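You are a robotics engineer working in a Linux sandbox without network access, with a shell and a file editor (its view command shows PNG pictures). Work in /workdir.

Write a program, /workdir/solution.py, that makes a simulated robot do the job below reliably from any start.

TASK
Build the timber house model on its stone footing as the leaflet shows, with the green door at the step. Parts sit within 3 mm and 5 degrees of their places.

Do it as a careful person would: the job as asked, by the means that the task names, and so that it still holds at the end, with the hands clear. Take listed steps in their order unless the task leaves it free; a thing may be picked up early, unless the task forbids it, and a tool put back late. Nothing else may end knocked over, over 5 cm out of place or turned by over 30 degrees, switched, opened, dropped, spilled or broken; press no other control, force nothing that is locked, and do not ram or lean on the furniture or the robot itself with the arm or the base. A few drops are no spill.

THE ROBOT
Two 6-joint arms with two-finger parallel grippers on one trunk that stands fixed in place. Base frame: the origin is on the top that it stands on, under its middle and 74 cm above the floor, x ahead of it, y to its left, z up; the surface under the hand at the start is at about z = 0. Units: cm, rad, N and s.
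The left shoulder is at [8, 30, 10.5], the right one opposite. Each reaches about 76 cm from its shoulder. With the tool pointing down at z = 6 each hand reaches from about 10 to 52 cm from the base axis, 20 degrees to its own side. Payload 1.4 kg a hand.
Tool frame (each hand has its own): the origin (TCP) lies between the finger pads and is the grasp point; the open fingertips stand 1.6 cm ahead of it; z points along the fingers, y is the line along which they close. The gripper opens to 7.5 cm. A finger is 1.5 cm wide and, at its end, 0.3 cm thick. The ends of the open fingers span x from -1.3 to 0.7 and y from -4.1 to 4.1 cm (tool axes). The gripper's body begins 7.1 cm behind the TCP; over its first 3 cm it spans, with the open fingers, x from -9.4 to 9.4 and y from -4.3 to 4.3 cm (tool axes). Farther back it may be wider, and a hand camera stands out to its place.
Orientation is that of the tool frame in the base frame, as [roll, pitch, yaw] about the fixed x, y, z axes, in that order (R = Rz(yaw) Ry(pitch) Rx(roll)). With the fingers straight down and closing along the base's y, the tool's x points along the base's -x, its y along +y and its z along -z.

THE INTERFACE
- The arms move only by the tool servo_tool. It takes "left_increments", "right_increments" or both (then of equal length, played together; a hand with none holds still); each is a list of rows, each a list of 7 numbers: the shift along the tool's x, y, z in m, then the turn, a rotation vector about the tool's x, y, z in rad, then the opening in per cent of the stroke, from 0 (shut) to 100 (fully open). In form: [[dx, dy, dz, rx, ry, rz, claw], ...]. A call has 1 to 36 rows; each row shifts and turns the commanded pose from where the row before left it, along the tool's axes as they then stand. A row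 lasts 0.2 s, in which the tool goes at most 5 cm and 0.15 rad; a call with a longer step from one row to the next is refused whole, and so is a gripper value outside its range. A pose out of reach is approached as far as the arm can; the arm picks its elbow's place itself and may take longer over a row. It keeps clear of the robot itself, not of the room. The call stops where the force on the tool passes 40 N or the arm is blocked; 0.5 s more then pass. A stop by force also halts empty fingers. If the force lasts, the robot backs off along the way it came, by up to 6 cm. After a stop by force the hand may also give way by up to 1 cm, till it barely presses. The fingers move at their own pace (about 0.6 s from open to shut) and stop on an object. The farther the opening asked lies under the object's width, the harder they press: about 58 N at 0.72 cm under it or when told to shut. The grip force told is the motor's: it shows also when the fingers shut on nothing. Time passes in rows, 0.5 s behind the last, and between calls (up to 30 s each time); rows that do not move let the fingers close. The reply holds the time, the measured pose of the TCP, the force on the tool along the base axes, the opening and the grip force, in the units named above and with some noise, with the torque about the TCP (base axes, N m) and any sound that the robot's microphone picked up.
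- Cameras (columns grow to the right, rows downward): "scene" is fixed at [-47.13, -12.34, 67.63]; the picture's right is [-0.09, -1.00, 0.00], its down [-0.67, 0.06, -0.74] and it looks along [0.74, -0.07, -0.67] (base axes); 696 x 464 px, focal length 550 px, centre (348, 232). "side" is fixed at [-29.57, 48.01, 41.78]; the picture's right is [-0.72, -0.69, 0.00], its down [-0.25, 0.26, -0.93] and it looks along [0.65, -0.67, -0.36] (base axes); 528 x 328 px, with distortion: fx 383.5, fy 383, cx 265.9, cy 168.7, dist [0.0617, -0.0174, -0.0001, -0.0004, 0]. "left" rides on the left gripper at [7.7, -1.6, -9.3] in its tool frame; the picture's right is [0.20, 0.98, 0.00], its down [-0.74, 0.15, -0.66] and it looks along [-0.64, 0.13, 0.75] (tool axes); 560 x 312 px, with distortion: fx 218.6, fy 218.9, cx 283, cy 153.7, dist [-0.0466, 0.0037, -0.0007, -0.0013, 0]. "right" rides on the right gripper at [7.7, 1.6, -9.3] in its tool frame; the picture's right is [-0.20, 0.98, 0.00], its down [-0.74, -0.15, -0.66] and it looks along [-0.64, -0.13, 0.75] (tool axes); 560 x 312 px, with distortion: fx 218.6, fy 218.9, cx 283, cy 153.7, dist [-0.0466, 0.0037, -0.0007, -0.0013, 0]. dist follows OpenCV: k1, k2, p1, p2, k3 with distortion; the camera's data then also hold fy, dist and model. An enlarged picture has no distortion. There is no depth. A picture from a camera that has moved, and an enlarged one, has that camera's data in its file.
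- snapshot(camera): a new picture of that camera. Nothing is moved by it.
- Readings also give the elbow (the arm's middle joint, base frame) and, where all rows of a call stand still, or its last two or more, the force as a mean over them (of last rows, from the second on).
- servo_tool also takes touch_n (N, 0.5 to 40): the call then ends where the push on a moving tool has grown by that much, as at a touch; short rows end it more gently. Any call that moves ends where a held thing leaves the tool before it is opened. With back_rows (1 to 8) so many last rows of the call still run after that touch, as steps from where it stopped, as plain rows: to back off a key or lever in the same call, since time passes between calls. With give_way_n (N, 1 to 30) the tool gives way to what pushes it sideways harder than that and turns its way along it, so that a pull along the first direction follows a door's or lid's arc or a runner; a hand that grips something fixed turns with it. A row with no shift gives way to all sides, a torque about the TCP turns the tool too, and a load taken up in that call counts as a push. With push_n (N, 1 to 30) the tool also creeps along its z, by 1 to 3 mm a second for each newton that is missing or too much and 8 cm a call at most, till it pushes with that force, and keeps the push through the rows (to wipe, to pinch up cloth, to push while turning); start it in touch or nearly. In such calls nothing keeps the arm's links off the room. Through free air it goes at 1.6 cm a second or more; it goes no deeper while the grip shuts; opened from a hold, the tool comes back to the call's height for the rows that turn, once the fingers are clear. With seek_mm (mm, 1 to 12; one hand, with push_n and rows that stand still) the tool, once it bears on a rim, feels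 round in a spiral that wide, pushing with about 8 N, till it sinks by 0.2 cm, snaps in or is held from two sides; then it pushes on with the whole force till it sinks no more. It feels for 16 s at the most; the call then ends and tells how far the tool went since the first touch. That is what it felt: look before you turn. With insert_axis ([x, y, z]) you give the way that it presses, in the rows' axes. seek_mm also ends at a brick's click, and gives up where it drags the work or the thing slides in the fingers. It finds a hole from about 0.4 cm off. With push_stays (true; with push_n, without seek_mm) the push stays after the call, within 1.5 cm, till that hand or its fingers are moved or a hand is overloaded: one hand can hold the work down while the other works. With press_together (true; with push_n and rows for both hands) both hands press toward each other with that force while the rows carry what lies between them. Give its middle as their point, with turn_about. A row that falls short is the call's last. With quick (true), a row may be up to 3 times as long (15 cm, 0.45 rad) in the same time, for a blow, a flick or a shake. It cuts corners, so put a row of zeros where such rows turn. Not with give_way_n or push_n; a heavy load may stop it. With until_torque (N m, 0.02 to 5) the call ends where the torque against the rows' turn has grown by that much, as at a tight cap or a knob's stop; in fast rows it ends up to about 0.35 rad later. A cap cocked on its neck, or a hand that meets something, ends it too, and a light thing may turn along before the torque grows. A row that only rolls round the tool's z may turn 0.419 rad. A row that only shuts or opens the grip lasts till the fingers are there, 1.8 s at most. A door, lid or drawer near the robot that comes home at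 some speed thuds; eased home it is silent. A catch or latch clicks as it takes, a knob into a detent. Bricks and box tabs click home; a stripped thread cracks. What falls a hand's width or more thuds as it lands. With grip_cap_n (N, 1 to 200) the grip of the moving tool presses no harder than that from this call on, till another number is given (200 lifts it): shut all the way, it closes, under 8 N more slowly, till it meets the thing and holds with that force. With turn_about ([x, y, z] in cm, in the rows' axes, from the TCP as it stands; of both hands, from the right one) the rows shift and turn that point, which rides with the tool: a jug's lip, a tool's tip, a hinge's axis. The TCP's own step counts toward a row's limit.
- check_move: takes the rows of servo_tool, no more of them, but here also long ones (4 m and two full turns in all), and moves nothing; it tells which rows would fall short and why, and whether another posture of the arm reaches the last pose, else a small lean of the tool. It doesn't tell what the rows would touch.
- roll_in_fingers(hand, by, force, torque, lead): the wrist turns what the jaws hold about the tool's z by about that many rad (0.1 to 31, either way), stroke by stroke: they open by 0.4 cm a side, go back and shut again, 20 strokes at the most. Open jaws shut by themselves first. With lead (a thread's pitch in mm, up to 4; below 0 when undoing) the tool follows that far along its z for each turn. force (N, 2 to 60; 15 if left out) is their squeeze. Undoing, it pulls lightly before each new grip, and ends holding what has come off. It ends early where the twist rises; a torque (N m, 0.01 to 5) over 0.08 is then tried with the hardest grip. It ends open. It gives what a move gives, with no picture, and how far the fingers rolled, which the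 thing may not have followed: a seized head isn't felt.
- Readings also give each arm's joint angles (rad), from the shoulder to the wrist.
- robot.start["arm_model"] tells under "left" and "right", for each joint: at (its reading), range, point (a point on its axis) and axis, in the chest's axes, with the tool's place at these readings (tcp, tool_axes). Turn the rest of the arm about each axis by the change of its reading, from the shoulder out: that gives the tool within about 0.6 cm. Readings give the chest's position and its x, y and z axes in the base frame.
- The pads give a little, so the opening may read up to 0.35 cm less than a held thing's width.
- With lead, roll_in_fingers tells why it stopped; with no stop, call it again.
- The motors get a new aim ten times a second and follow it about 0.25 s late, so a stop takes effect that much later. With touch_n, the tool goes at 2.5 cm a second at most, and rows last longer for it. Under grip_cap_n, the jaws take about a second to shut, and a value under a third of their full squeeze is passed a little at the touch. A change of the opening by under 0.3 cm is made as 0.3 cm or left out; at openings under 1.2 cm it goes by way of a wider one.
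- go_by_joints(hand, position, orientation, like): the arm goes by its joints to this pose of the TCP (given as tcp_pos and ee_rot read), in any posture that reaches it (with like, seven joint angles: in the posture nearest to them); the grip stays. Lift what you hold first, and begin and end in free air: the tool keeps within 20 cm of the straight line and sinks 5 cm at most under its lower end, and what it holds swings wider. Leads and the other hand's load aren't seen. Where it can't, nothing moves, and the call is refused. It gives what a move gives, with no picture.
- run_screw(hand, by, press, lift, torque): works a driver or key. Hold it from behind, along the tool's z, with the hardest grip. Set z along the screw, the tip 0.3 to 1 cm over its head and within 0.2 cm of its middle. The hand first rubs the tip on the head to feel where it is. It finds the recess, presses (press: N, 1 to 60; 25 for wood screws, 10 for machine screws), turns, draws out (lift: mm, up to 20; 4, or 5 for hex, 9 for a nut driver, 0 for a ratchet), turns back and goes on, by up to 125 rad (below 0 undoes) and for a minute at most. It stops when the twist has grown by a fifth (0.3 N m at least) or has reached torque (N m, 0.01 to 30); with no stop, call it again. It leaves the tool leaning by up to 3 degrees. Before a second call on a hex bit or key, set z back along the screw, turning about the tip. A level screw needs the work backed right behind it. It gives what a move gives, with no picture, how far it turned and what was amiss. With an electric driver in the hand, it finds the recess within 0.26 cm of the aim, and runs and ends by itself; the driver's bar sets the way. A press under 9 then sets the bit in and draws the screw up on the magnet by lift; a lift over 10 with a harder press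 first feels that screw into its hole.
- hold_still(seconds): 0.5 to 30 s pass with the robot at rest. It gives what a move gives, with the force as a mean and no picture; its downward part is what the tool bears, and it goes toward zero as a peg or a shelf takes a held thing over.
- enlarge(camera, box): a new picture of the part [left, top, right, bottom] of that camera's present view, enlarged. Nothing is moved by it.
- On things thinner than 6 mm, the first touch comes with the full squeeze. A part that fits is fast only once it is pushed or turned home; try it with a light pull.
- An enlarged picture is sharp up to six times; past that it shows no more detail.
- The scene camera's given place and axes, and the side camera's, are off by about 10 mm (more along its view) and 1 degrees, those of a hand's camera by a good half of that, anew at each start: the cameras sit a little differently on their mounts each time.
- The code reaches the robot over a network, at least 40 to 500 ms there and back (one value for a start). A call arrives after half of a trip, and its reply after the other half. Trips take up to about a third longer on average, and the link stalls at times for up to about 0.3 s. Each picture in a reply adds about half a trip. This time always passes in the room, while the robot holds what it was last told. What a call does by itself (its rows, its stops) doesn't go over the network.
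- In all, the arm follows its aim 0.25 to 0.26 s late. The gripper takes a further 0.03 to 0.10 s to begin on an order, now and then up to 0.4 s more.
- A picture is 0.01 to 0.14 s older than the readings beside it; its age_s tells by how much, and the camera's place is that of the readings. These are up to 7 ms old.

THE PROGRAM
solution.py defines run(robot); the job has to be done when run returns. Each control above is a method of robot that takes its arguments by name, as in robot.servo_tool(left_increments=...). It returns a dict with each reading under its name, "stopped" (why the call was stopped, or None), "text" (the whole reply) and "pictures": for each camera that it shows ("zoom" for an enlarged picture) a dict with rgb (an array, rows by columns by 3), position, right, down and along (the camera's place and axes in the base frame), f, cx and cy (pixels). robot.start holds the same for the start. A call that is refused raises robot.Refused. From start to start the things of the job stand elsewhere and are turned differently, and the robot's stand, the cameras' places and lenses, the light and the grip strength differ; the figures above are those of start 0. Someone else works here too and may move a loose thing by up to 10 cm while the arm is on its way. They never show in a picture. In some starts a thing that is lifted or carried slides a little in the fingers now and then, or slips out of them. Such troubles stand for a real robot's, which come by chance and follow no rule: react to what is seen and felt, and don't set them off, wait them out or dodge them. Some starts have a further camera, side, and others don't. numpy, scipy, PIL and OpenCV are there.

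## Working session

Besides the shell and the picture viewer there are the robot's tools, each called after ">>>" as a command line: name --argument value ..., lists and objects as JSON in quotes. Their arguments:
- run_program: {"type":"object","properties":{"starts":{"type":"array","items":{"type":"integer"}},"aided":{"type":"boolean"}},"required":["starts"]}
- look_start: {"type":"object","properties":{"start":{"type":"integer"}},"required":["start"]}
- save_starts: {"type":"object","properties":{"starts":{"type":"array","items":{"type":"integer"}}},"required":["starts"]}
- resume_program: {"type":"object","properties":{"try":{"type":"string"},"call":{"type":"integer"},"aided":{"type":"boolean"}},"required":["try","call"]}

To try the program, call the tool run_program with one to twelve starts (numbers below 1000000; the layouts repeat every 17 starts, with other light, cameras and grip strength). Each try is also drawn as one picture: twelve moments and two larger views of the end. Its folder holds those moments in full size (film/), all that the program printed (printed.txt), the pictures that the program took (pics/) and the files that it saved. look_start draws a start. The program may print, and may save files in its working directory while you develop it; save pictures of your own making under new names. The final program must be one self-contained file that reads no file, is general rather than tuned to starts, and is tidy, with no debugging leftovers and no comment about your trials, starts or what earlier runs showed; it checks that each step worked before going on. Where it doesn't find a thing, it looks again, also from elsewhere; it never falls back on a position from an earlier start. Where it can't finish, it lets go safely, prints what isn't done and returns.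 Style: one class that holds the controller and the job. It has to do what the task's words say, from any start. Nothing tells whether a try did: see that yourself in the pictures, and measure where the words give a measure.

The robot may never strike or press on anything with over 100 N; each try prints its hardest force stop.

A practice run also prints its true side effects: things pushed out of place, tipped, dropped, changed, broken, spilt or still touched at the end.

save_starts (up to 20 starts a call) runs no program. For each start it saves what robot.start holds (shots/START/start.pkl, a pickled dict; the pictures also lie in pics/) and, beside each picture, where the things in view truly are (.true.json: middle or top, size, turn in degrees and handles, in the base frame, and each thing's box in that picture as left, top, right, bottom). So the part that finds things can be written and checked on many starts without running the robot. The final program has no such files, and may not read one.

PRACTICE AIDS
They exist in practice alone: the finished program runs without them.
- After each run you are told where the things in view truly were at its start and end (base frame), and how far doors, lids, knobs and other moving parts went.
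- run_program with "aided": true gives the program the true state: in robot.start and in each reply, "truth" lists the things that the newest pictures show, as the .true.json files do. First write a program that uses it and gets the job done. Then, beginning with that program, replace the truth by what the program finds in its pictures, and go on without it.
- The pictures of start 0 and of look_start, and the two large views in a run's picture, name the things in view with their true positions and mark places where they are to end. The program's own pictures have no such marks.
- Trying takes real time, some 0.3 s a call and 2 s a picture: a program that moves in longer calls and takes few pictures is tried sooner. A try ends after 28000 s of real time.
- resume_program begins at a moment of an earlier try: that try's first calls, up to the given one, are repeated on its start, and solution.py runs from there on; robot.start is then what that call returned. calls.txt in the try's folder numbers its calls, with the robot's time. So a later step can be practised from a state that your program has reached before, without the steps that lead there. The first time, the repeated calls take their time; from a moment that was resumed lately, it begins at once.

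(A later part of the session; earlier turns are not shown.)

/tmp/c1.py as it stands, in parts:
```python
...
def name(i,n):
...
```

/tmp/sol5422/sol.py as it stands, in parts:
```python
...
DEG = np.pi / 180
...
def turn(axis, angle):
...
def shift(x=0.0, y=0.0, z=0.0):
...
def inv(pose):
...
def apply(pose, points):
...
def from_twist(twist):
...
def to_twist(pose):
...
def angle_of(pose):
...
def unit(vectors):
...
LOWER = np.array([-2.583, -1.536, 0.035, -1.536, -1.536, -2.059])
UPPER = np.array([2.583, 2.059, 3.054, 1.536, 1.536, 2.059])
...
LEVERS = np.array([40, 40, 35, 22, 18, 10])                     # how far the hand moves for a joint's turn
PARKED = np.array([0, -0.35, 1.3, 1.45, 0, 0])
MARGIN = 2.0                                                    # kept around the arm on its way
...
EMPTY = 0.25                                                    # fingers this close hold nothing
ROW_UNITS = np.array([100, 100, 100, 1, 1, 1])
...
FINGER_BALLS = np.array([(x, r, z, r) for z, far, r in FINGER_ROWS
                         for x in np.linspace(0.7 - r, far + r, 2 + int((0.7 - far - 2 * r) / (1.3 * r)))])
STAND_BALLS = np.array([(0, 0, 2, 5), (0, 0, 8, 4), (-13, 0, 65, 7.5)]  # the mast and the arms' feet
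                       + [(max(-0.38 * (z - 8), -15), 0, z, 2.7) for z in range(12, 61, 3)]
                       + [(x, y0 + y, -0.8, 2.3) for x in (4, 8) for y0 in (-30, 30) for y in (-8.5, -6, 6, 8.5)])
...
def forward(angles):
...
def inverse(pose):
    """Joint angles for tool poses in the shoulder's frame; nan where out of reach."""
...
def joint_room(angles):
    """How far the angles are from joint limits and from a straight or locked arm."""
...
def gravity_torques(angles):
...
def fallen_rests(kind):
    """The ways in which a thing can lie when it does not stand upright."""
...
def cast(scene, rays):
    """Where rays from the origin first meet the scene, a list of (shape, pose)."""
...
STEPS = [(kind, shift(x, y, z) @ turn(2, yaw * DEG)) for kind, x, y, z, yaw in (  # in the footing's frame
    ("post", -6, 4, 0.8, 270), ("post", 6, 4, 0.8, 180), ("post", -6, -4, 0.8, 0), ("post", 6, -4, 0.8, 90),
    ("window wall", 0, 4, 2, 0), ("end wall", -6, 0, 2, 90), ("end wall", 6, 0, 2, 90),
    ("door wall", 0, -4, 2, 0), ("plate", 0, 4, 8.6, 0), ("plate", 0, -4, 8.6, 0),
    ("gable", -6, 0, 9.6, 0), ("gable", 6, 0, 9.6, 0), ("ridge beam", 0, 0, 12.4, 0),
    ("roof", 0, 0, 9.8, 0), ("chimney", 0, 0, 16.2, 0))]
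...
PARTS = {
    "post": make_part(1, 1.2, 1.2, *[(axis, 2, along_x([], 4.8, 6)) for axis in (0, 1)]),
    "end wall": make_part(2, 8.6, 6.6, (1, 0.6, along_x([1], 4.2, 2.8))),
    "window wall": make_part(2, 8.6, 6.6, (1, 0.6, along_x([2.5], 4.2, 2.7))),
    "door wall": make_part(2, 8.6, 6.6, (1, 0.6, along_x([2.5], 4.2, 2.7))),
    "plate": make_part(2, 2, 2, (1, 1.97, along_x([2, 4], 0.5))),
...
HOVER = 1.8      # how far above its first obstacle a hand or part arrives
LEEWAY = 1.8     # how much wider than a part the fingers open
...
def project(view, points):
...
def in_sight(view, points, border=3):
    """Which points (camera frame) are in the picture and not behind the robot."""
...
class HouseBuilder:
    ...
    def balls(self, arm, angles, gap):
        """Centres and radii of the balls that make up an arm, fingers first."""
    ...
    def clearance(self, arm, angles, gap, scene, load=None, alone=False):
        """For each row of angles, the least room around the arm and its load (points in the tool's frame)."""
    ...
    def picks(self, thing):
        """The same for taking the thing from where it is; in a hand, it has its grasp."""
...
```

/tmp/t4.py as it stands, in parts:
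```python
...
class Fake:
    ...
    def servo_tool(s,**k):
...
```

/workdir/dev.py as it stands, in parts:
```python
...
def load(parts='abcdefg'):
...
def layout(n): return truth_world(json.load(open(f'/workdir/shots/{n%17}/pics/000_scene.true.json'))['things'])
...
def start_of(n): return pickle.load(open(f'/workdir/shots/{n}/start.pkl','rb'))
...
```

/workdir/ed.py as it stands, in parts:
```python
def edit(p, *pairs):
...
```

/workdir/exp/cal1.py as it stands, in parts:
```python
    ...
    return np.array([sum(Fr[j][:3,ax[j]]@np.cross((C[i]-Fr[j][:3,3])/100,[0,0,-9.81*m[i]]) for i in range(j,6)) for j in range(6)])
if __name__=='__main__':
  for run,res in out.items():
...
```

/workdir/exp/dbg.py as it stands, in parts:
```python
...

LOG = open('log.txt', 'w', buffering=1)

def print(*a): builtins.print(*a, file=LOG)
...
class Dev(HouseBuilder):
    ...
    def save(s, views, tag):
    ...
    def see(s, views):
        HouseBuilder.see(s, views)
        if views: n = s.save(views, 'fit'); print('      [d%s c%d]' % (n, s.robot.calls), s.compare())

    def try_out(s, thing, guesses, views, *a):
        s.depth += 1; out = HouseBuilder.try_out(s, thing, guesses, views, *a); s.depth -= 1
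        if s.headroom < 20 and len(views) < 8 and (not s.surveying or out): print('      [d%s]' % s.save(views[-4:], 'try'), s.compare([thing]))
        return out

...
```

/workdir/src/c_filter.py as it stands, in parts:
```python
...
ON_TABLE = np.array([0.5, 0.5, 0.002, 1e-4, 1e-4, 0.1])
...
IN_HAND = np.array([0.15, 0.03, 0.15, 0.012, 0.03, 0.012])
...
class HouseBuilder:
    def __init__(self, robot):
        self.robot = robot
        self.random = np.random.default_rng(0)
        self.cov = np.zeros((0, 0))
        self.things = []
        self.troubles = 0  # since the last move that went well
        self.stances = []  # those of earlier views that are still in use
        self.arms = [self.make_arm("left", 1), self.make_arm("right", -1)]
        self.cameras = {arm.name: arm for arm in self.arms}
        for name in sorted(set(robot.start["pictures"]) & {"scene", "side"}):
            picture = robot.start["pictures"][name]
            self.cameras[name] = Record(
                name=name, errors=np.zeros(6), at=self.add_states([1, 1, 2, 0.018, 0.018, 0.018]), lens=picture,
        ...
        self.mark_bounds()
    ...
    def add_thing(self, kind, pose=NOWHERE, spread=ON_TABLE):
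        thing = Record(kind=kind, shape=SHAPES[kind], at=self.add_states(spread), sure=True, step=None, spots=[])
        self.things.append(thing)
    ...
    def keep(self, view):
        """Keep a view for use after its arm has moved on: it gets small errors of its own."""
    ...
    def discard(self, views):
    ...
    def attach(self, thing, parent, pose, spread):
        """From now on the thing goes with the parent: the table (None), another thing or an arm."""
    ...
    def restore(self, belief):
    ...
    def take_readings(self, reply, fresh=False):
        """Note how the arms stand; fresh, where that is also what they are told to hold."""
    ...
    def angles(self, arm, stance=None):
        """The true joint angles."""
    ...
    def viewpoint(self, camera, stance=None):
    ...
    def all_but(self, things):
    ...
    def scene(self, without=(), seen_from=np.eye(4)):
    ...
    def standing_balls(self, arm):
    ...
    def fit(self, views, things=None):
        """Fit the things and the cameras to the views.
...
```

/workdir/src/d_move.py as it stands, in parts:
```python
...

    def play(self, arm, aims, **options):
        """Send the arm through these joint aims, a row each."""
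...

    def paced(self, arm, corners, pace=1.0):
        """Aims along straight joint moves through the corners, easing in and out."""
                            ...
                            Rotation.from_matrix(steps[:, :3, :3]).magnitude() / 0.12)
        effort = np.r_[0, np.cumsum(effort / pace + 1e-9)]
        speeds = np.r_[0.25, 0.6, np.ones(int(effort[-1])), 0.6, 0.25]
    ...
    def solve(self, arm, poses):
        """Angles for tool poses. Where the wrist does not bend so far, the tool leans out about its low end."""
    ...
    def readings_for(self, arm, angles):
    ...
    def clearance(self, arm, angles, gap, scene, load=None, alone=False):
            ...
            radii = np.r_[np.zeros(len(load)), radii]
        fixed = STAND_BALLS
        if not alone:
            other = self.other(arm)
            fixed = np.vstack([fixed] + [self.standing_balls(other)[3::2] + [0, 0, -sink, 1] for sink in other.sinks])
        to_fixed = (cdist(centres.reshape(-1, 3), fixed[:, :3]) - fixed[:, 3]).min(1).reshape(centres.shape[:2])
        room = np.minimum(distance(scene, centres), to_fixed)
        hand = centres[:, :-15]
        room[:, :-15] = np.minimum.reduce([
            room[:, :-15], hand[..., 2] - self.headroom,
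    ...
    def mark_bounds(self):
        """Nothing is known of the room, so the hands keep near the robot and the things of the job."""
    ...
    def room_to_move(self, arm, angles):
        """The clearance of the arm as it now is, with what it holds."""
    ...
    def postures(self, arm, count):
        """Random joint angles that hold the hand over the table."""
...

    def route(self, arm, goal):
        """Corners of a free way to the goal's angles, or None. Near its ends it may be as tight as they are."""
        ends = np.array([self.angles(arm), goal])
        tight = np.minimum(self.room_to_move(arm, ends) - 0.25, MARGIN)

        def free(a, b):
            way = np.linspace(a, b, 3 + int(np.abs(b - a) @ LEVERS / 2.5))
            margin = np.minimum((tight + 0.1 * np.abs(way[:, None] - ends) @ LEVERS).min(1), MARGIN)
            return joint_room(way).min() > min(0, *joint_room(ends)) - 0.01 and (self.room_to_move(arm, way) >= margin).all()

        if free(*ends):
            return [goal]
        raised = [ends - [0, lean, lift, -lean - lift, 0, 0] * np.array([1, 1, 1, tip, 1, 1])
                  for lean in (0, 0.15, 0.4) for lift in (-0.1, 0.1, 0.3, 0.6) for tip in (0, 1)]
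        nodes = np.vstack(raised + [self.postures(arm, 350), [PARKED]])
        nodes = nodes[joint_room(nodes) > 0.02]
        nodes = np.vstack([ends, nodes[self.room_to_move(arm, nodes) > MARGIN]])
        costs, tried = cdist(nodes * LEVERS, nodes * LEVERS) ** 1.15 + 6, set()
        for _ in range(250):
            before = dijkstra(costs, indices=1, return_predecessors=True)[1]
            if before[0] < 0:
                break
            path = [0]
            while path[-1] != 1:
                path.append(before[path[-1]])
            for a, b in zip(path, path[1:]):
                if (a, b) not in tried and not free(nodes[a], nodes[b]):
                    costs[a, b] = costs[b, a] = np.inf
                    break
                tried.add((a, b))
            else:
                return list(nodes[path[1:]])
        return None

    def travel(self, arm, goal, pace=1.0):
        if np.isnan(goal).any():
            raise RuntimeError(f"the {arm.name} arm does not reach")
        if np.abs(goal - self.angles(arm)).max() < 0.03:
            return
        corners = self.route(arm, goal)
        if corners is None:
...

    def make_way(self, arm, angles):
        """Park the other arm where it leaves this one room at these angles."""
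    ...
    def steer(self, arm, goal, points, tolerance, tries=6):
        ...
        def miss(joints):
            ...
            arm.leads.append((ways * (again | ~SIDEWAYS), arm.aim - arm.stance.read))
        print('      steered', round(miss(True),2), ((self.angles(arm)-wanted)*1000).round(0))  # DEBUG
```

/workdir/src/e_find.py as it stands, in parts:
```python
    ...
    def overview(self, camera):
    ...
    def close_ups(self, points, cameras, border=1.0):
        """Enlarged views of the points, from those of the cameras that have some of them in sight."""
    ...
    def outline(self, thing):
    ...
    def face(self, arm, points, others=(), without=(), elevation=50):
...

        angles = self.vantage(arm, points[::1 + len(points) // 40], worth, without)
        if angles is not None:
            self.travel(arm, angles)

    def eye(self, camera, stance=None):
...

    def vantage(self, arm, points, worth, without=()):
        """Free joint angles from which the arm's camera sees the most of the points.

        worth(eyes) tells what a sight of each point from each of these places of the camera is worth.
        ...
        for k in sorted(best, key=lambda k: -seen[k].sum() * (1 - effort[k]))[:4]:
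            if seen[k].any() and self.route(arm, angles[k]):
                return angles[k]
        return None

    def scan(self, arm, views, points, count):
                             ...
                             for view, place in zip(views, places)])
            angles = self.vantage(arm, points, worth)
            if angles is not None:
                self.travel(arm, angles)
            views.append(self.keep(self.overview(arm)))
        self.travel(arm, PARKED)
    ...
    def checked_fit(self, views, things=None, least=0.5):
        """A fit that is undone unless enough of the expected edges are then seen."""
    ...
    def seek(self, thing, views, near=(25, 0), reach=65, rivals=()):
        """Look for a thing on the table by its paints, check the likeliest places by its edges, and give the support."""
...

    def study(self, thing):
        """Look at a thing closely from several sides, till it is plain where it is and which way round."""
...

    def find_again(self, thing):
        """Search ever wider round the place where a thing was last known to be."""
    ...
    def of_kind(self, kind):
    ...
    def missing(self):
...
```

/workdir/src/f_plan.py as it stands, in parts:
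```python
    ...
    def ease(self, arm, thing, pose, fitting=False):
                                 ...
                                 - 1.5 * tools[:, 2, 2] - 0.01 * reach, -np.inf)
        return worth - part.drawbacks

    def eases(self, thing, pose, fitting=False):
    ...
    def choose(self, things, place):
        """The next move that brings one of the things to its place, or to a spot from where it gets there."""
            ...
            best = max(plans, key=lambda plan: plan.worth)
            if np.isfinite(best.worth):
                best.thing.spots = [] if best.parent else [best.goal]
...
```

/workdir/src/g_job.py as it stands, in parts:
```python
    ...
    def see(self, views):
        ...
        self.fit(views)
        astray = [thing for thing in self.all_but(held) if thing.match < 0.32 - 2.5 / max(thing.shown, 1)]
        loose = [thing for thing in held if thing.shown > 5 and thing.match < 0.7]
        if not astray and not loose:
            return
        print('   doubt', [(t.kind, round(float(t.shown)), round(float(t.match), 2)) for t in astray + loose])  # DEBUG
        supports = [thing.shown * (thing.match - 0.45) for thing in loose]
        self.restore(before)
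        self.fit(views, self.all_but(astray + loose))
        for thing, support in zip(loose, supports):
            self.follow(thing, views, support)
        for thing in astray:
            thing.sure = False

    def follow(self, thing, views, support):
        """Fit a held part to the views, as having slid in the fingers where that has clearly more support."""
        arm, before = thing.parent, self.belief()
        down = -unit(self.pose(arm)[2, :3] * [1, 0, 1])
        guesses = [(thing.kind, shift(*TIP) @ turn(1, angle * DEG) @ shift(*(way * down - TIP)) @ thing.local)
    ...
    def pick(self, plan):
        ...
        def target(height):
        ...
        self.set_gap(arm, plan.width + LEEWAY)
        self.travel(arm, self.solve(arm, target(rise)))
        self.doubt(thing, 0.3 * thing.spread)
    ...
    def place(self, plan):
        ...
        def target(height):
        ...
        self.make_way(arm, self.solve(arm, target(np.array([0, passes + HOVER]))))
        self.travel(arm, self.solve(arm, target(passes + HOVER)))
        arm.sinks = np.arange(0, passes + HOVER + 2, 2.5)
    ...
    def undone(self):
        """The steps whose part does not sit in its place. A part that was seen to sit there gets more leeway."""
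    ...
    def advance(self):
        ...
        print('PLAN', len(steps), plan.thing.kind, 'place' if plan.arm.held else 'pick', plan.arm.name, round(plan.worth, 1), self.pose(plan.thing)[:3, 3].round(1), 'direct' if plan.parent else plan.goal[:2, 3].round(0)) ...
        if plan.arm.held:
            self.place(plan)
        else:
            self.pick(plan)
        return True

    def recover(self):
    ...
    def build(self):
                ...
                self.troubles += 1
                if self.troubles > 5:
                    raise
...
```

```bash
cd /workdir && cp -r src /tmp/src_v2 && cat > /tmp/e1.py <<'E'
from ed import edit
edit('src/c_filter.py',
 ("""        self.troubles = 0  # since the last move that went well
""", """        self.troubles = 0  # since the last move that went well
        self.attempts = []  # the arm and the tool's pose of each move since a part was last put in
"""),
 ("sure=True, step=None, spots=[])", "sure=True, step=None, spots=[],\n                       grooves=np.zeros(2))"),
)
edit('src/d_move.py',
 (("    def play(self", "    def paced("), '''    def rows(self, arm, aims):
        """The rows that lead through these joint aims, and the pose that they end in."""
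        if np.isnan(aims).any():
            raise RuntimeError(f"the {arm.name} arm does not reach")
        rows, command = [], arm.command
        for pose in forward(np.array(aims)):
            step = (to_twist(inv(command) @ pose) / ROW_UNITS).round(4)
            command = command @ from_twist(step * ROW_UNITS)
            rows.append([*step.tolist(), float(arm.claw)])
        return {arm.name + "_increments": rows}, command

    def allowed(self, arm, corners):
        """Whether the robot would follow a way through these angles: it keeps its own distance from itself."""
        aims = self.paced(arm, self.readings_for(arm, np.array(corners)))
        aims = aims[::-1 - len(aims) // 36][::-1]
        return "fall short" not in self.robot.check_move(**self.rows(arm, aims)[0])["text"]

    def play(self, arm, aims, **options):
        """Send the arm through these joint aims, a row each."""
        for start in range(0, len(aims), 36):
            rows, command = self.rows(arm, aims[start:start + 36])
            reply = self.robot.servo_tool(**rows, **options)
            arm.command, arm.aim = command, inverse(command)
            self.take_readings(reply)
            if reply["stopped"] or np.abs(arm.stance.read - arm.aim).max() > 0.08:
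                self.take_readings(reply, fresh=arm)
                raise RuntimeError(f"the {arm.name} arm was stopped: {reply['stopped'] or 'it fell short'}")
            if arm.held and arm.stance.gap < EMPTY:
                raise RuntimeError(f"the {arm.held.kind} has slipped out")

'''),
 ("""        fixed = STAND_BALLS
        if not alone:
            other = self.other(arm)
            fixed = np.vstack([fixed] + [self.standing_balls(other)[3::2] + [0, 0, -sink, 1] for sink in other.sinks])
""", """        other = self.other(arm)
        fixed = [STAND_BALLS, self.standing_balls(other)[-2:] + [0, 0, 0, 1.5]]
        if not alone:
            fixed += [self.standing_balls(other)[3::2] + [0, 0, -sink, 1.5] for sink in other.sinks]
        fixed = np.vstack(fixed)
"""),
 (("    def route(self", "    def make_way("), '''    def route(self, arm, goal):
        """Corners of a free way to the goal's angles, or None. Near its ends it may be as tight as they are."""
        ends = np.array([self.angles(arm), goal])
        tight = np.minimum(self.room_to_move(arm, ends) - 0.25, MARGIN)

        def spare(angles):
            margin = np.minimum((tight + 0.1 * np.abs(angles[:, None] - ends) @ LEVERS).min(1), MARGIN)
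            within = joint_room(angles) > min(0, *joint_room(ends)) - 0.01
            return np.where(within, self.room_to_move(arm, angles) - margin, -1)

        def free(a, b):
            return spare(np.linspace(a, b, 3 + int(np.abs(b - a) @ LEVERS / 2.5))).min() >= 0

        if free(*ends):
            return [goal]
        nodes = [ends - [0, lean, lift, -tip * (lean + lift), 0, 0]
                 for lean in (0, 0.15, 0.4) for lift in (-0.1, 0.1, 0.3, 0.6) for tip in (0, 1)]
        nodes += [self.postures(arm, 350), [PARKED]]
        for spread in (0.08, 0.15, 0.25, 0.4):
            along = np.r_[[0, 1] * 25, self.random.random(30)][:, None]
            nodes.append(ends[0] + along * (ends[1] - ends[0]) + spread * self.random.normal(size=(len(along), 6)))
        nodes = np.vstack(nodes)
        nodes = np.vstack([ends, nodes[spare(nodes) > 0.3]])
        costs, tried = cdist(nodes * LEVERS, nodes * LEVERS) ** 1.3 + 10, set()
        for _ in range(400):
            before = dijkstra(costs, indices=1, return_predecessors=True)[1]
            if before[0] < 0:
                break
            path = [0]
            while path[-1] != 1:
                path.append(before[path[-1]])
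            for a, b in zip(path, path[1:]):
                if (a, b) not in tried and not free(nodes[a], nodes[b]):
                    costs[a, b] = costs[b, a] = np.inf
                    break
                tried.add((a, b))
            else:
                return list(nodes[path[1:]])
        return None

    def try_travel(self, arm, goal, *beyond):
        """Go to the goal's angles if there is a free way, and the robot allows it and the angles beyond."""
        if np.isnan([goal, *beyond]).any():
            return False
        if np.abs(goal - self.angles(arm)).max() < 0.03:
            return True
        corners = self.route(arm, goal)
        if corners is None or not self.allowed(arm, [*corners, *beyond]):
            return False
        arm.leads = []
        self.play(arm, self.paced(arm, self.readings_for(arm, np.array(corners))))
        return True

    def travel(self, arm, goal, *beyond):
        if not self.try_travel(arm, goal, *beyond):
            raise RuntimeError(f"the {arm.name} arm has no free way")

'''),
 ("    def paced(self, arm, corners, pace=1.0):", "    def paced(self, arm, corners):"),
 ("np.cumsum(effort / pace + 1e-9)", "np.cumsum(effort + 1e-9)"),
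 ("        print('      steered'", """        if miss(True) > 1:
            raise RuntimeError(f"the {arm.name} arm does not get there")
        print('      steered'"""),
)
edit('src/e_find.py',
 ("""        angles = self.vantage(arm, points[::1 + len(points) // 40], worth, without)
        if angles is not None:
            self.travel(arm, angles)
""", """        self.go_to_see(arm, points[::1 + len(points) // 40], worth, without)
"""),
 ('''    def vantage(self, arm, points, worth, without=()):
        """Free joint angles from which the arm's camera sees the most of the points.
''', '''    def go_to_see(self, arm, points, worth, without=()):
        """Move the arm, if it can, to where its camera sees the most of the points.
'''),
 ("""            if seen[k].any() and self.route(arm, angles[k]):
                return angles[k]
        return None
""", """            if seen[k].any() and self.try_travel(arm, angles[k]):
                break
"""),
 ("""            angles = self.vantage(arm, points, worth)
            if angles is not None:
                self.travel(arm, angles)
""", """            self.go_to_see(arm, points, worth)
"""),
 (("    def study(self", "    def find_again("), '''    def read_grooves(self, post, views):
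        """Gather which faces of a post are dark along their middle. Turns it to suit, and tells if it had to."""
        grid = np.array([[(1, y, z) for y in (-0.8, -0.6, -0.2, 0, 0.2, 0.6, 0.8)] for z in np.arange(1, 7.5, 0.7)])
        signs = post.grooves.copy()
        for view, quarter in itertools.product(views, range(4)):
            eye = self.viewpoint(view.camera, view.stance)[0]
            face = inv(eye) @ self.pose(post) @ turn(2, quarter * np.pi / 2)
            facing, points = unit(inv(face)[:2, 3] - [1, 0])[0], apply(face, grid)
            points = points[in_sight(view, points).all(1)]
            if facing < 0.45 or len(points) < 3 or facing * view.focal < 7 * points[0, 0, 2]:
                continue
            hidden = cast(self.scene([post], eye), points.reshape(-1, 3)).depth.reshape(-1, 7) < 1
            pixels = project(view, points[~hidden.any(1)]).astype(np.float32)
            if len(pixels) > 2:
                light = np.log(cv2.remap(cv2.blur(view.rgb, (2, 2)), pixels, None, cv2.INTER_LINEAR).sum(2) + 25.0)
                darker = np.minimum(light[:, :2].max(1), light[:, 5:].max(1)) - light[:, 2:5].min(1)
                signs[quarter % 2] += (-1) ** (quarter // 2) * facing * np.clip((np.median(darker) - 0.25) / 0.15, -1, 1)
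                self.note_groove(post, view, quarter, facing, np.median(darker), len(pixels))  # DEBUG
        quarters = [[0, 3], [1, 2]][int(signs[0] < -0.3)][int(signs[1] < -0.3)]
        post.local = post.local @ turn(2, quarters * np.pi / 2)
        post.grooves = np.clip(signs @ turn(2, quarters * np.pi / 2)[:2, :2], -3, 3)
        return quarters > 0

    def study(self, thing):
        """Look at a thing closely from several sides, till it is plain where it is and which way round."""
        views, thing.sure = [], False
        for _ in range(6):
            pose = self.pose(thing)
            arm = min(self.arms, key=lambda arm: np.linalg.norm((arm.shoulder - pose)[:2, 3]) + 99 * bool(arm.held)
                      + 6 * sum(view.camera is arm for view in views))
            self.make_way(arm, self.angles(arm))
            self.face(arm, self.outline(thing), [self.eye(view.camera, view.stance) for view in views], [thing], 55)
            self.checked_fit([self.overview(arm)], [other for other in self.things if other.sure])
            views += [self.keep(view) for view in self.close_ups(self.outline(thing), [arm], 3.5)]
            if len(views) < 2:
                continue
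            turns = range(0, 360, 30) if thing.kind == "post" and pose[2, 2] > 0.9 and not thing.parent else [0]
            guesses = [(thing.kind, thing.local @ turn(2, yaw * DEG)) for yaw in turns]
            outcomes = self.try_out(thing, guesses, views, thing.spread, thing.parent)
            print('   study', thing.kind, len(views), outcomes and round(outcomes[0][0], 1), round(thing.match, 2))  # DEBUG
            thing.sure = bool(outcomes) and thing.match > 0.55 and outcomes[0][0] > 3.5
            if thing.sure and thing.kind == "post":
                thing.grooves = np.zeros(2)
                if self.read_grooves(thing, views):
                    self.try_out(thing, [("post", thing.local)], views, thing.spread, thing.parent)
                print('      grooves', thing.grooves)  # DEBUG
                if thing.grooves.min() < 0.6 and len(views) < 4:
                    continue
            if thing.sure or (not self.seek(thing, views, pose[:2, 3], 9) and len(views) > 2):
                break
        self.discard(views)
        return thing.sure

'''),
)
edit('src/f_plan.py',
 ("""        return worth - part.drawbacks
""", """        for earlier in [tool for mover, tool in self.attempts if mover is arm]:
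            off = inv(earlier) @ pose @ grasps
            worth -= 2.5 * ((np.linalg.norm(off[:, :3, 3], axis=1) < 4) & (angle_of(off) < 0.5))
        return worth - part.drawbacks
"""),
 ("            if np.isfinite(best.worth):", "            if best.worth > (-np.inf if count == 100 else -2 if best.parent else -np.inf):"),
)
edit('src/g_job.py',
 (("        astray = [thing for thing in self.all_but(held)", "    def follow("), '''        astray = [thing for thing in self.all_but(held) if thing.match < 0.32 - 2.5 / max(thing.shown, 1)]
        loose = [thing for thing in held if thing.shown > 5 and thing.match < 0.7]
        if astray or loose:
            print('   doubt', [(t.kind, round(float(t.shown)), round(float(t.match), 2)) for t in astray + loose])  # DEBUG
            supports = [thing.shown * (thing.match - 0.45) for thing in loose]
            self.restore(before)
            self.fit(views, self.all_but(astray + loose))
            for thing, support in zip(loose, supports):
                self.follow(thing, views, support)
        for post in self.of_kind("post"):
            if post.shown > 8 and post.match > 0.6 and self.read_grooves(post, views):
                print('   TURNED', post.grooves)  # DEBUG
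                astray.append(post)
        for thing in astray:
            thing.sure = hasattr(thing.parent, "shoulder")

'''),
 ("        self.travel(arm, self.solve(arm, target(rise)))", "        self.travel(arm, *self.solve(arm, target(np.array([rise, 0]))))"),
 ("        self.travel(arm, self.solve(arm, target(passes + HOVER)))", "        self.travel(arm, *self.solve(arm, target(np.array([passes + HOVER, 0]))))"),
 ("""        if plan.arm.held:
            self.place(plan)
        else:
            self.pick(plan)
        return True
""", """        target = self.pose(plan.parent) @ plan.goal if plan.arm.held else self.pose(plan.thing)
        self.attempts.append((plan.arm, target @ plan.grasp))
        if plan.arm.held:
            self.place(plan)
        else:
            self.pick(plan)
        self.attempts.pop()
        if len(self.undone()) < len(steps):
            self.attempts = []
        return True
"""),
 ("self.troubles > 5", "self.troubles > 9"),
)
edit('src/c_filter.py', ("of each move since a part was last put in", "of each move that failed since a part was last put in"))
edit('exp/dbg.py',
 ("""        if views: n = s.save(views, 'fit'); print""", """        s.dump(views)
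        if views: n = s.save(views, 'fit'); print"""),
 ("    def try_out(s,", """    def dump(s, views):
        if not DUMP: return
        with open('views.pkl', 'ab') as f:
            for v in views:
                pickle.dump(dict(cam=v.camera.name, png=cv2.imencode('.png', v.rgb)[1], depth=cv2.imencode('.png', v.robot_depth.clip(0, 255).astype(np.uint8))[1], focal=v.focal, centre=v.centre, n=s.shots + 1,
                                 eye=s.viewpoint(v.camera, v.stance)[0], things=[(t.kind, s.pose(t), getattr(t, 'shown', 0), getattr(t, 'match', 0)) for t in s.things]), f)

    def note_groove(s, post, view, quarter, facing, darker, n):
        with open('grooves.txt', 'a') as f: builtins.print(s.shots, [t is post for t in s.things].index(True), view.camera.name, quarter, round(facing, 2), round(darker, 2), n, round(view.focal / np.linalg.norm(s.eye(view.camera, view.stance) - s.pose(post)[:3, 3]), 1), file=f)

    def try_out(s,"""),
 ("LOG = open", "DUMP = True\nLOG = open"),
)
E
python3 /tmp/e1.py && ./mk && cat > /tmp/p1.py <<'E'
from dev import *
def world(n):
    b=HouseBuilder(Record(start=start_of(n)))
    W=layout(n); W.sort(key=lambda w:w[0]!='footing')
    for k,T in W:
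        if k!='leaflet': b.add_thing(k,T)
    if n%17==14: b.add_thing('chimney',shift(56,-46))
    if n%17==0: b.add_thing('post',shift(-7.4,-19.5)@turn(2,-59*DEG)@fallen_rests('post')[0])
    L=[T for k,T in W if k=='leaflet']
    if L: b.add_thing('leaflet',L[0])
    b.headroom=-np.inf; b.mark_bounds(); return b
def put(b,arm,q,gap=0):
    r=b.readings_for(arm,q); arm.stance=Record(read=r,torque=gravity_torques(r),gap=gap,lag=0*r)
def go(b,arm,q,gap):
    arm.stance.gap=gap; t=time.time(); c=b.route(arm,q); put(b,arm,q,gap)
    return ('X' if c is None else str(len(c)))+('(%.0fs)'%(time.time()-t) if time.time()-t>2 else '')
if __name__=='__main__':
  for n in map(int,sys.argv[1:]):
    b=world(n); out=[]; t=time.time()
    b.try_travel=lambda arm,q,*a:(put(b,arm,q),True)[1]
    for arm in b.arms: put(b,arm,PARKED)
    for step,(kind,place) in enumerate(STEPS):
        free=[t for t in b.of_kind(kind) if t.step is None]
        if not free: out.append('??'); continue
        for k in range(4):
            try: p=b.choose(free,place)
            except RuntimeError: out.append(kind[:2]+' NONE'); th=free[0]; break
            th=p.thing; arm=p.arm; P=b.pose(th); part=PARTS[kind]
            rise=b.rise(th,P,p.grasp); q=b.solve(arm,shift(z=rise)@P@p.grasp); G=b.pose(p.parent)@p.goal@p.grasp
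            put(b,arm,PARKED); b.make_way(arm,np.array([q,b.solve(arm,G)]))
            r1=go(b,arm,q,p.width+LEEWAY)
            b.attach(th,arm,inv(p.grasp),IN_HAND); arm.held=th
            h=(part.passes if p.parent else 1)+HOVER
            r2=go(b,arm,b.solve(arm,shift(z=h)@G),p.width); arm.held=None
            out.append('%s %s %.1f t%.0f r%s,%s'%(kind[:2] if p.parent else kind[:2].upper()+str(p.goal[:2,3].round(0)),p.arm.name[0],p.worth,np.arccos(-(P@p.grasp)[2,2])/DEG,r1,r2))
            b.attach(th,None,p.goal,ON_TABLE); put(b,arm,PARKED)
            if p.parent: break
        b.attach(th,b.things[0],place,ON_TABLE); th.step=step
    print(n,[k for k in b.missing()],'|'.join(out),'%.0fs'%(time.time()-t),flush=True)
E
(./py /tmp/p1.py 0 1 2 3 4 5 6 7 8 > /tmp/o1 2>&1 &  ./py /tmp/p1.py 9 10 11 12 13 14 15 16 > /tmp/o2 2>&1; wait; cat /tmp/o1 /tmp/o2)
```

```text
0 ['leaflet'] po r 8.0 t15 r1,1|po r 7.7 t8 r1,1|po r 6.4 t38 r6(2s),3|PO[27. 15.] l -1.9 t30 r5,4|PO[31.  9.] l 2.2 t38 r1,4|po r 7.7 t23 r1,4|wi l 7.5 t30 r1,4|en r 7.6 t23 r1,2|EN[24.  7.] l 3.6 t8 r1,2|en r 7.5 t23 r1,3|do r 7.0 t15 r4,3|pl r 7.9 t7 r1,4|pl r 7.9 t7 r1,3|ga r 7.5 t15 r1,3|ga r 7.4 t15 r1,2|ri r 6.8 t8 r1,2|RO[33. 11.] r -0.1 t52 r1,1|ro l 6.3 t45 r1,4|ch r 7.6 t23 r1,4 41s
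1 ['leaflet'] po l 8.0 t8 r1,3|po l 6.8 t7 r1,1|po l 7.9 t8 r1,3|po l 6.9 t8 r1,4|wi l 7.1 t38 r1,3|en l 7.6 t23 r1,2|en l 7.5 t23 r1,3|do l 7.5 t23 r1,2|pl l 7.8 t15 r1,3|pl l 7.4 t8 r1,3|ga l 7.4 t15 r1,3|ga l 7.1 t23 r1,2|ri l 6.9 t45 r3,4|ro l 4.6 t60 r4,3|ch l 7.0 t38 r1,4 15s
2 ['leaflet'] po l 8.0 t8 r1,1|po l 7.7 t15 r1,4|po l 7.7 t7 r1,1|po l 6.5 t0 r1,4|wi l 7.5 t30 r1,3|en l 7.6 t23 r1,2|en l 7.5 t23 r1,3|do l 7.7 t23 r1,3|pl l 7.8 t15 r1,3|pl l 7.6 t8 r1,3|ga l 7.4 t15 r1,3|ga l 7.1 t23 r1,2|ri l 7.2 t30 r1,3|ro r 5.4 t60 r1,3|CH[12. -8.] r 3.5 t0 r1,1|ch l 7.4 t30 r1,3 18s
3 ['leaflet'] po l 7.8 t23 r3,3|po l 7.5 t0 r1,3|po l 8.0 t15 r1,3|po l 7.8 t8 r1,3|wi l 6.9 t0 r1,2|en l 7.6 t23 r1,2|en l 7.5 t23 r1,3|do l 7.1 t8 r1,3|pl l 7.5 t7 r1,3|pl l 7.3 t15 r1,3|ga l 7.4 t15 r1,3|ga l 6.9 t23 r1,4|ri r 6.7 t45 r1,4|ro r 5.8 t52 r1,4|ch l 7.5 t23 r1,3 15s
4 ['leaflet'] po l 8.0 t8 r1,1|po l 7.4 t15 r1,5|po l 8.1 t8 r1,4|po l 7.3 t8 r1,5|wi l 7.3 t38 r1,2|en l 7.6 t23 r1,2|en l 7.5 t23 r1,3|do l 7.6 t23 r1,3|pl l 7.0 t15 r1,3|pl l 7.3 t8 r4,2|ga l 7.4 t15 r3,3|ga l 6.5 t38 r1,2|ri l 7.0 t38 r4,3|ro l 4.4 t60 r1,4|ch l 7.0 t38 r1,3 15s
5 ['leaflet'] po l 8.0 t8 r1,3|po l 7.8 t15 r1,3(2s)|po l 8.0 t8 r1,3|po l 7.7 t8 r1,3|wi l 7.1 t38 r1,3|en l 7.6 t23 r1,2|en l 7.5 t23 r1,3|do l 7.5 t23 r1,3|pl l 7.8 t15 r4,3|pl l 5.5 t0 r4,4|ga l 7.4 t15 r4,3|ga l 7.1 t23 r1,2|ri l 6.8 t30 r4,3|ro r 5.8 t52 r1,2|ch l 7.2 t30 r1,3 23s
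6 ['leaflet'] po l 7.8 t15 r1,3|po l 7.7 t15 r1,1|po l 7.8 t15 r1,3|po l 7.4 t8 r1,1|wi l 5.7 t8 r1,2|en l 7.5 t23 r1,2|en l 7.5 t23 r1,2|do l 6.9 t8 r1,3|pl l 6.8 t0 r1,3|pl l 5.9 t15 r3,3|ga l 7.4 t15 r3,3(3s)|ga l 7.1 t23 r1,3|ri r 6.1 t45 r1,4|ro r 5.8 t52 r1,3|ch l 6.7 t45 r1,4 19s
7 ['leaflet'] po l 8.1 t8 r1,1|po l 6.4 t7 r1,4|po l 8.0 t8 r1,3|po l 7.7 t8 r1,2|wi l 7.4 t30 r1,3|en l 7.6 t23 r1,2|en l 7.5 t23 r1,3|do l 7.6 t23 r1,3|pl l 7.8 t7 r1,3|pl l 7.5 t8 r1,2|ga l 7.4 t15 r1,2|ga l 7.1 t23 r1,3|ri l 7.0 t30 r4,3|ro l 4.9 t52 r1,3|ch l 7.0 t38 r1,4 18s
8 ['leaflet'] po l 8.0 t8 r1,3|po l 7.5 t15 r1,1|po l 8.0 t8 r1,1|PO[24. 39.] l 3.8 t0 r1,1|po l 8.0 t8 r1,3|wi l 7.2 t30 r1,2|en l 7.5 t23 r1,2|en l 7.4 t23 r1,3|do l 7.6 t23 r1,3|pl l 7.7 t7 r1,3|pl l 7.5 t8 r4,2|ga l 7.4 t15 r3,2|ga r 6.5 t38 r1,3|ri l 6.8 t23 r1,3|ro l 5.0 t52 r1,3|ch l 7.2 t30 r1,4 17s
9 ['leaflet'] po l 8.0 t8 r1,1|po l 7.3 t8 r1,5|po l 8.0 t8 r1,3|PO[10. 10.] l 3.2 t7 r1,4|po l 8.0 t8 r1,1|wi l 7.7 t23 r1,3|en l 7.6 t23 r1,3|en l 7.2 t30 r1,4|do l 7.8 t15 r1,3|pl l 7.4 t8 r1,3|pl l 7.0 t23 r4,3|ga l 7.4 t15 r1,2|ga l 7.0 t23 r1,2|ri l 7.5 t23 r1,3|ro r 4.1 t52 r1,3|ch l 7.1 t38 r1,4 21s
10 ['leaflet'] po l 8.1 t8 r1,2|po l 7.7 t15 r1,3|po l 8.0 t15 r1,3|po l 7.6 t7 r1,5|wi l 7.7 t23 r1,2|en l 7.6 t23 r1,2|en l 7.0 t30 r1,4|do l 7.8 t15 r1,3|pl l 7.5 t8 r1,3|pl l 7.5 t8 r1,3|ga l 7.3 t15 r1,3|ga l 6.7 t30 r1,2|ri l 7.6 t23 r1,2|ro l 5.4 t52 r1,4|ch l 7.1 t38 r1,4 15s
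11 ['leaflet'] po l 7.2 t8 r1,1|po l 7.2 t15 r1,1|po l 8.0 t8 r1,1|po NONE|wi l 6.6 t30 r1,3|en l 7.5 t23 r1,2|en l 7.4 t23 r1,3|do l 7.0 t15 r1,4|pl l 6.8 t0 r1,2|pl l 6.0 t23 r4,3|ga l 7.3 t15 r3,2|ga l 7.1 t23 r1,2|ri r 6.9 t45 r1,3|RO[ 21. -12.] r 1.2 t7 r1,3|ro r 6.0 t52 r1,4|ch r 6.7 t45 r1,4 26s
12 ['leaflet'] po l 7.4 t8 r1,4|po l 7.5 t15 r1,3|po l 8.0 t8 r4,4|po l 7.9 t8 r1,2|wi l 6.6 t30 r1,4|en l 7.5 t23 r1,2|en l 7.4 t23 r1,2|do l 7.0 t23 r1,3|pl l 7.1 t7 r1,4|pl l 7.8 t7 r1,3|ga l 7.3 t15 r1,3|ga l 6.9 t23 r1,2|ri l 6.5 t23 r1,2|ro r 5.4 t60 r1,3|ch l 7.3 t30 r1,4 17s
13 ['leaflet'] po l 7.9 t8 r1,3|po l 7.4 t7 r1,1|po l 8.1 t8 r1,1|po l 7.6 t7 r1,3|wi l 6.8 t15 r1,3|en l 7.5 t23 r1,2|en l 7.5 t23 r1,3|do l 7.0 t8 r1,3|pl l 6.7 t8 r1,3|pl l 6.3 t15 r4,4|ga l 7.4 t15 r1,3|ga l 7.3 t15 r1,3|ri l 6.6 t15 r1,2|ro r 4.7 t60 r1,3|ch l 6.7 t45 r1,4 20s
14 [] po r 7.6 t15 r1,3|po r 7.4 t15 r4,5|po r 8.1 t15 r5,4|po r 7.0 t7 r1,3|wi l 7.5 t30 r1,3|en r 7.6 t23 r1,2|EN[ 7. -8.] l 3.6 t8 r1,3|en r 7.7 t23 r1,3|do r 7.2 t15 r1,3|pl r 7.9 t15 r1,4|pl r 8.0 t7 r1,3|ga r 7.5 t15 r1,2(2s)|ga r 7.4 t15 r1,2|ri r 6.8 t15 r1,2|RO[ 39. -36.] r -4.7 t45 r1,4|ro r 6.0 t30 r1,5|ch r 7.4 t23 r1,3 38s
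15 ['leaflet'] po r 7.2 t30 r3,2|po r 7.3 t30 r5,3|po l 7.6 t15 r1,1|po l 6.1 t23 r1,6|wi l 6.8 t38 r1,4|en l 7.2 t23 r1,2|EN[13. -8.] l 3.4 t8 r1,2|en r 7.6 t23 r1,3|do l 7.4 t30 r1,3|pl r 7.0 t22 r1,3|pl r 7.1 t15 r3,4|ga r 6.9 t30 r1,4|ga r 7.2 t23 r1,2|ri r 6.8 t30 r1,3|ro r 6.3 t38 r1,3(2s)|ch r 7.2 t38 r1,5 22s
16 ['leaflet'] po l 7.9 t15 r1,1|po l 7.8 t15 r1,3|po l 8.0 t8 r1,1|po l 7.5 t8 r1,4|wi l 7.5 t30 r1,3|en l 7.5 t23 r1,2|en l 7.4 t23 r1,3|do l 7.6 t23 r1,3|pl l 7.2 t15 r1,3|pl l 7.0 t8 r4,3|ga l 7.4 t15 r1,2|ga l 7.1 t23 r1,3|ri l 7.3 t30 r3,3|ro l 5.5 t52 r1,3|ch l 7.3 t30 r1,3 17s
```

```bash
cd /workdir && cat > /tmp/p5.py <<'E'
sys=__import__('sys'); sys.path.insert(0,'/tmp')
from p1 import *
for n in range(17):
    b=world(n)
    for arm in b.arms: put(b,arm,PARKED)
    out=[]
    for t in b.of_kind('post'):
        P=b.pose(t); r=min(np.hypot(P[0,3]-6,P[1,3]-30*s) for s in (1,-1))
        if r<14:
            sc=b.things; b.things=[b.things[0],t]; e=b.picks(t); b.things=sc
            out.append('%s r%.1f yaw%.0f n=%d best %.1f'%(P[:2,3],r,np.arctan2(P[1,0],P[0,0])/DEG,np.isfinite(e).sum(),e.max()))
    print(n,out)
E
./py /tmp/p5.py
```

```text
0 []
1 ['[16.4 36.2] r12.1 yaw-14 n=19 best 3.7']
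2 ['[16.7 28.9] r10.8 yaw38 n=7 best 3.3']
3 []
4 ['[17.3 37.4] r13.5 yaw30 n=42 best 3.5']
5 []
6 ['[17.1 23.7] r12.8 yaw-99 n=33 best 3.6']
7 ['[19.5 28.4] r13.6 yaw-54 n=31 best 4.0']
8 ['[14.6 39.4] r12.7 yaw16 n=14 best 3.7']
9 ['[14.5 21.9] r11.7 yaw-68 n=17 best 3.5']
10 []
11 ['[12.8 35.6] r8.8 yaw0 n=0 best -inf']
12 []
13 []
14 ['[ 12.1 -19. ] r12.6 yaw-56 n=55 best 3.9', '[  1.1 -17.6] r13.3 yaw-6 n=28 best 3.9']
15 ['[13.1 18.6] r13.4 yaw-112 n=64 best 4.0', '[18.9 32.2] r13.1 yaw7 n=43 best 3.5']
16 []
```

```bash
cd /workdir && ls shots/11/pics; python3 - <<'E'
import cv2,json
a=cv2.imread('/workdir/shots/11/pics/000_scene.png'); 
cv2.imwrite('/workdir/v/a.png',cv2.resize(a[100:464,0:400],None,fx=3,fy=3,interpolation=cv2.INTER_CUBIC))
for t in json.load(open('/workdir/shots/11/pics/000_scene.true.json'))['things']: print(t['name'],t['centre'],t['yaw'],t['box'])
E
```

```text
000_left.json
000_left.png
000_left.true.json
000_right.json
000_right.png
000_right.true.json
000_scene.json
000_scene.png
000_scene.true.json
000_side.json
000_side.png
000_side.true.json
stone footing [39.2, 13.1, 1.3] -100.0 [272, 253, 397, 350]
corner post [19.1, 17.6, 4.9] -65.0 [408, 225, 422, 266]
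corner post [21.0, 26.0, 4.9] -19.0 [434, 248, 451, 290]
corner post [25.7, 30.3, 4.9] -64.0 [438, 270, 454, 312]
corner post [12.8, 35.6, 4.9] 0.0 [496, 250, 516, 292]
window wall [38.3, 38.4, 3.9] -8.0 [415, 325, 465, 381]
end wall [37.5, 32.9, 3.9] -8.0 [403, 312, 435, 352]
end wall [39.1, 43.8, 3.9] -8.0 [446, 349, 481, 393]
door wall [39.9, 49.3, 3.9] -8.0 [462, 363, 514, 424]
wall plate [17.6, -8.0, 0.5] -97.0 [309, 191, 357, 226]
wall plate [24.7, -13.7, 0.5] -90.0 [269, 195, 320, 228]
gable [38.9, -1.2, 2.3] -91.0 [261, 248, 309, 283]
gable [37.5, -6.3, 2.3] -105.0 [247, 234, 300, 265]
ridge beam [28.8, -12.7, 2.6] -89.0 [258, 202, 310, 236]
roof [48.5, -24.0, 3.2] -80.0 [131, 204, 234, 265]
chimney [36.2, -27.2, 1.5] -60.0 [211, 198, 225, 214]
```

View /workdir/v/a.png

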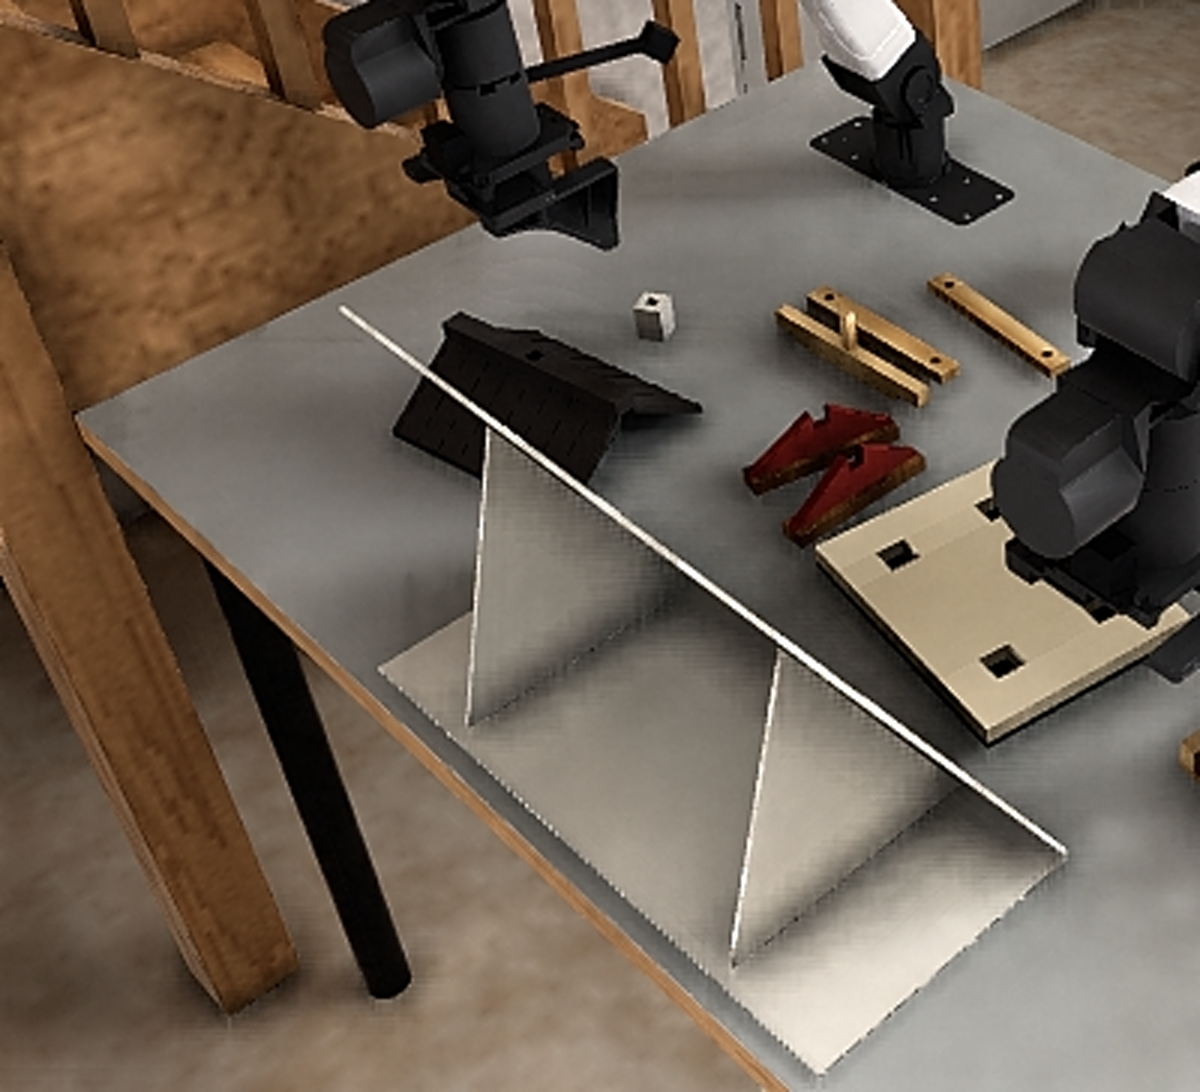

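```bash
cd /workdir && cat > /tmp/p6.py <<'E'
sys=__import__('sys'); sys.path.insert(0,'/tmp')
from p1 import *
b=world(11)
for arm in b.arms: put(b,arm,PARKED)
t=[t for t in b.of_kind('post') if b.pose(t)[0,3]<14][0]; b.things=[b.things[0],t]; P=b.pose(t); part=PARTS['post']
nF=2*len(FINGER_BALLS)
for arm in b.arms:
    tools=P@part.grasps; ok=(tools[:,2,2]<0.1)
    top=b.rise(t,P,part.grasps); H=np.linspace(0,1,4)[:,None]*top
    q=b.solve(arm,shift(z=H)@tools); room=joint_room(b.readings_for(arm,q)).min(0)
    res=[]
    for k in np.flatnonzero(ok&~np.isnan(q).any((0,2))):
        lim=np.minimum(q[:,k]-LOWER,UPPER-q[:,k]).min(0)
        if lim.min()<0: continue
        c,r=b.balls(arm,q[:,k],3.8); own=np.column_stack([c[0,-8:],r[-8:]])
        D=np.linalg.norm(c[:,:-17,None]-c[:,None,-8:],axis=-1)-r[-8:]-r[:-17,None]; i=np.unravel_index(D.argmin(),D.shape)
        res.append((b.clearance(arm,q[:,k],3.8,b.scene(),alone=True).min(),room[k],k,np.arccos(-tools[k,2,2])/DEG,q[0,k],D.min(),i))
    for r in sorted(res,key=lambda r:-r[0])[:10]: print(arm.name,'clear %.2f room %.2f k%d tilt %.0f'%r[:4],r[4],'own %.1f'%r[5],[int(x) for x in r[6]],nF)
E
./py /tmp/p6.py
```

```text
left clear -0.57 room 0.01 k28 tilt 30 [ 1.21 -0.05  2.35  1.34  0.17 -0.32] own -0.1 [2, 4, 7] 76
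left clear -0.62 room 0.01 k124 tilt 30 [ 1.21 -0.07  2.32  1.39  0.17 -0.32] own -0.1 [2, 0, 7] 76
left clear -0.62 room 0.02 k27 tilt 22 [ 1.17 -0.19  2.39  1.31  0.14 -0.38] own -0.1 [2, 4, 7] 76
left clear -0.67 room 0.02 k123 tilt 22 [ 1.17 -0.21  2.36  1.36  0.14 -0.38] own -0.2 [2, 4, 7] 76
left clear -0.69 room 0.03 k26 tilt 15 [ 1.12 -0.33  2.43  1.28  0.1  -0.44] own -0.2 [2, 4, 7] 76
left clear -0.72 room 0.03 k122 tilt 15 [ 1.12 -0.35  2.39  1.34  0.1  -0.44] own -0.2 [2, 4, 7] 76
left clear -1.00 room 0.03 k121 tilt 7 [ 1.05 -0.48  2.43  1.32  0.06 -0.52] own -0.5 [0, 23, 7] 76
left clear -1.03 room 0.03 k25 tilt 7 [ 1.05 -0.47  2.47  1.27  0.06 -0.52] own -0.5 [0, 28, 7] 76
left clear -1.52 room 0.04 k120 tilt 0 [ 0.95 -0.61  2.46  1.3  -0.01 -0.62] own -1.0 [0, 28, 7] 76
left clear -1.58 room 0.05 k311 tilt 8 [ 0.57 -0.73  2.48  1.29  0.06  0.57] own -1.1 [0, 66, 7] 76
right clear -6.10 room 0.80 k111 tilt 68 [ 1.44  0.79  1.39 -0.22 -0.13 -0.04] own 26.7 [3, 94, 5] 76
right clear -6.21 room 0.17 k113 tilt 52 [ 1.44  0.94  0.92  0.38 -0.11 -0.07] own 23.9 [3, 99, 5] 76
right clear -6.25 room 0.97 k110 tilt 75 [ 1.43  0.78  1.53 -0.48 -0.14 -0.02] own 26.6 [0, 94, 5] 76
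right clear -6.27 room 0.56 k16 tilt 60 [ 1.44  0.85  1.22  0.03 -0.12 -0.06] own 26.0 [3, 94, 5] 76
right clear -6.32 room 0.56 k112 tilt 60 [ 1.44  0.84  1.2   0.07 -0.12 -0.06] own 26.0 [3, 94, 5] 76
right clear -6.35 room 0.80 k15 tilt 68 [ 1.44  0.81  1.41 -0.25 -0.13 -0.04] own 26.7 [3, 94, 5] 76
right clear -6.63 room 0.17 k17 tilt 52 [ 1.44  0.94  0.96  0.33 -0.11 -0.07] own 23.9 [3, 99, 5] 76
right clear -11.05 room 0.97 k14 tilt 75 [ 1.43  0.81  1.55 -0.52 -0.14 -0.02] own 26.5 [0, 94, 5] 76
right clear -13.00 room 0.79 k109 tilt 82 [ 1.43  0.81  1.63 -0.74 -0.14 -0.01] own 25.9 [0, 94, 5] 76
right clear -17.80 room 0.76 k13 tilt 82 [ 1.43  0.84  1.64 -0.77 -0.14 -0.01] own 25.8 [0, 94, 5] 76
```

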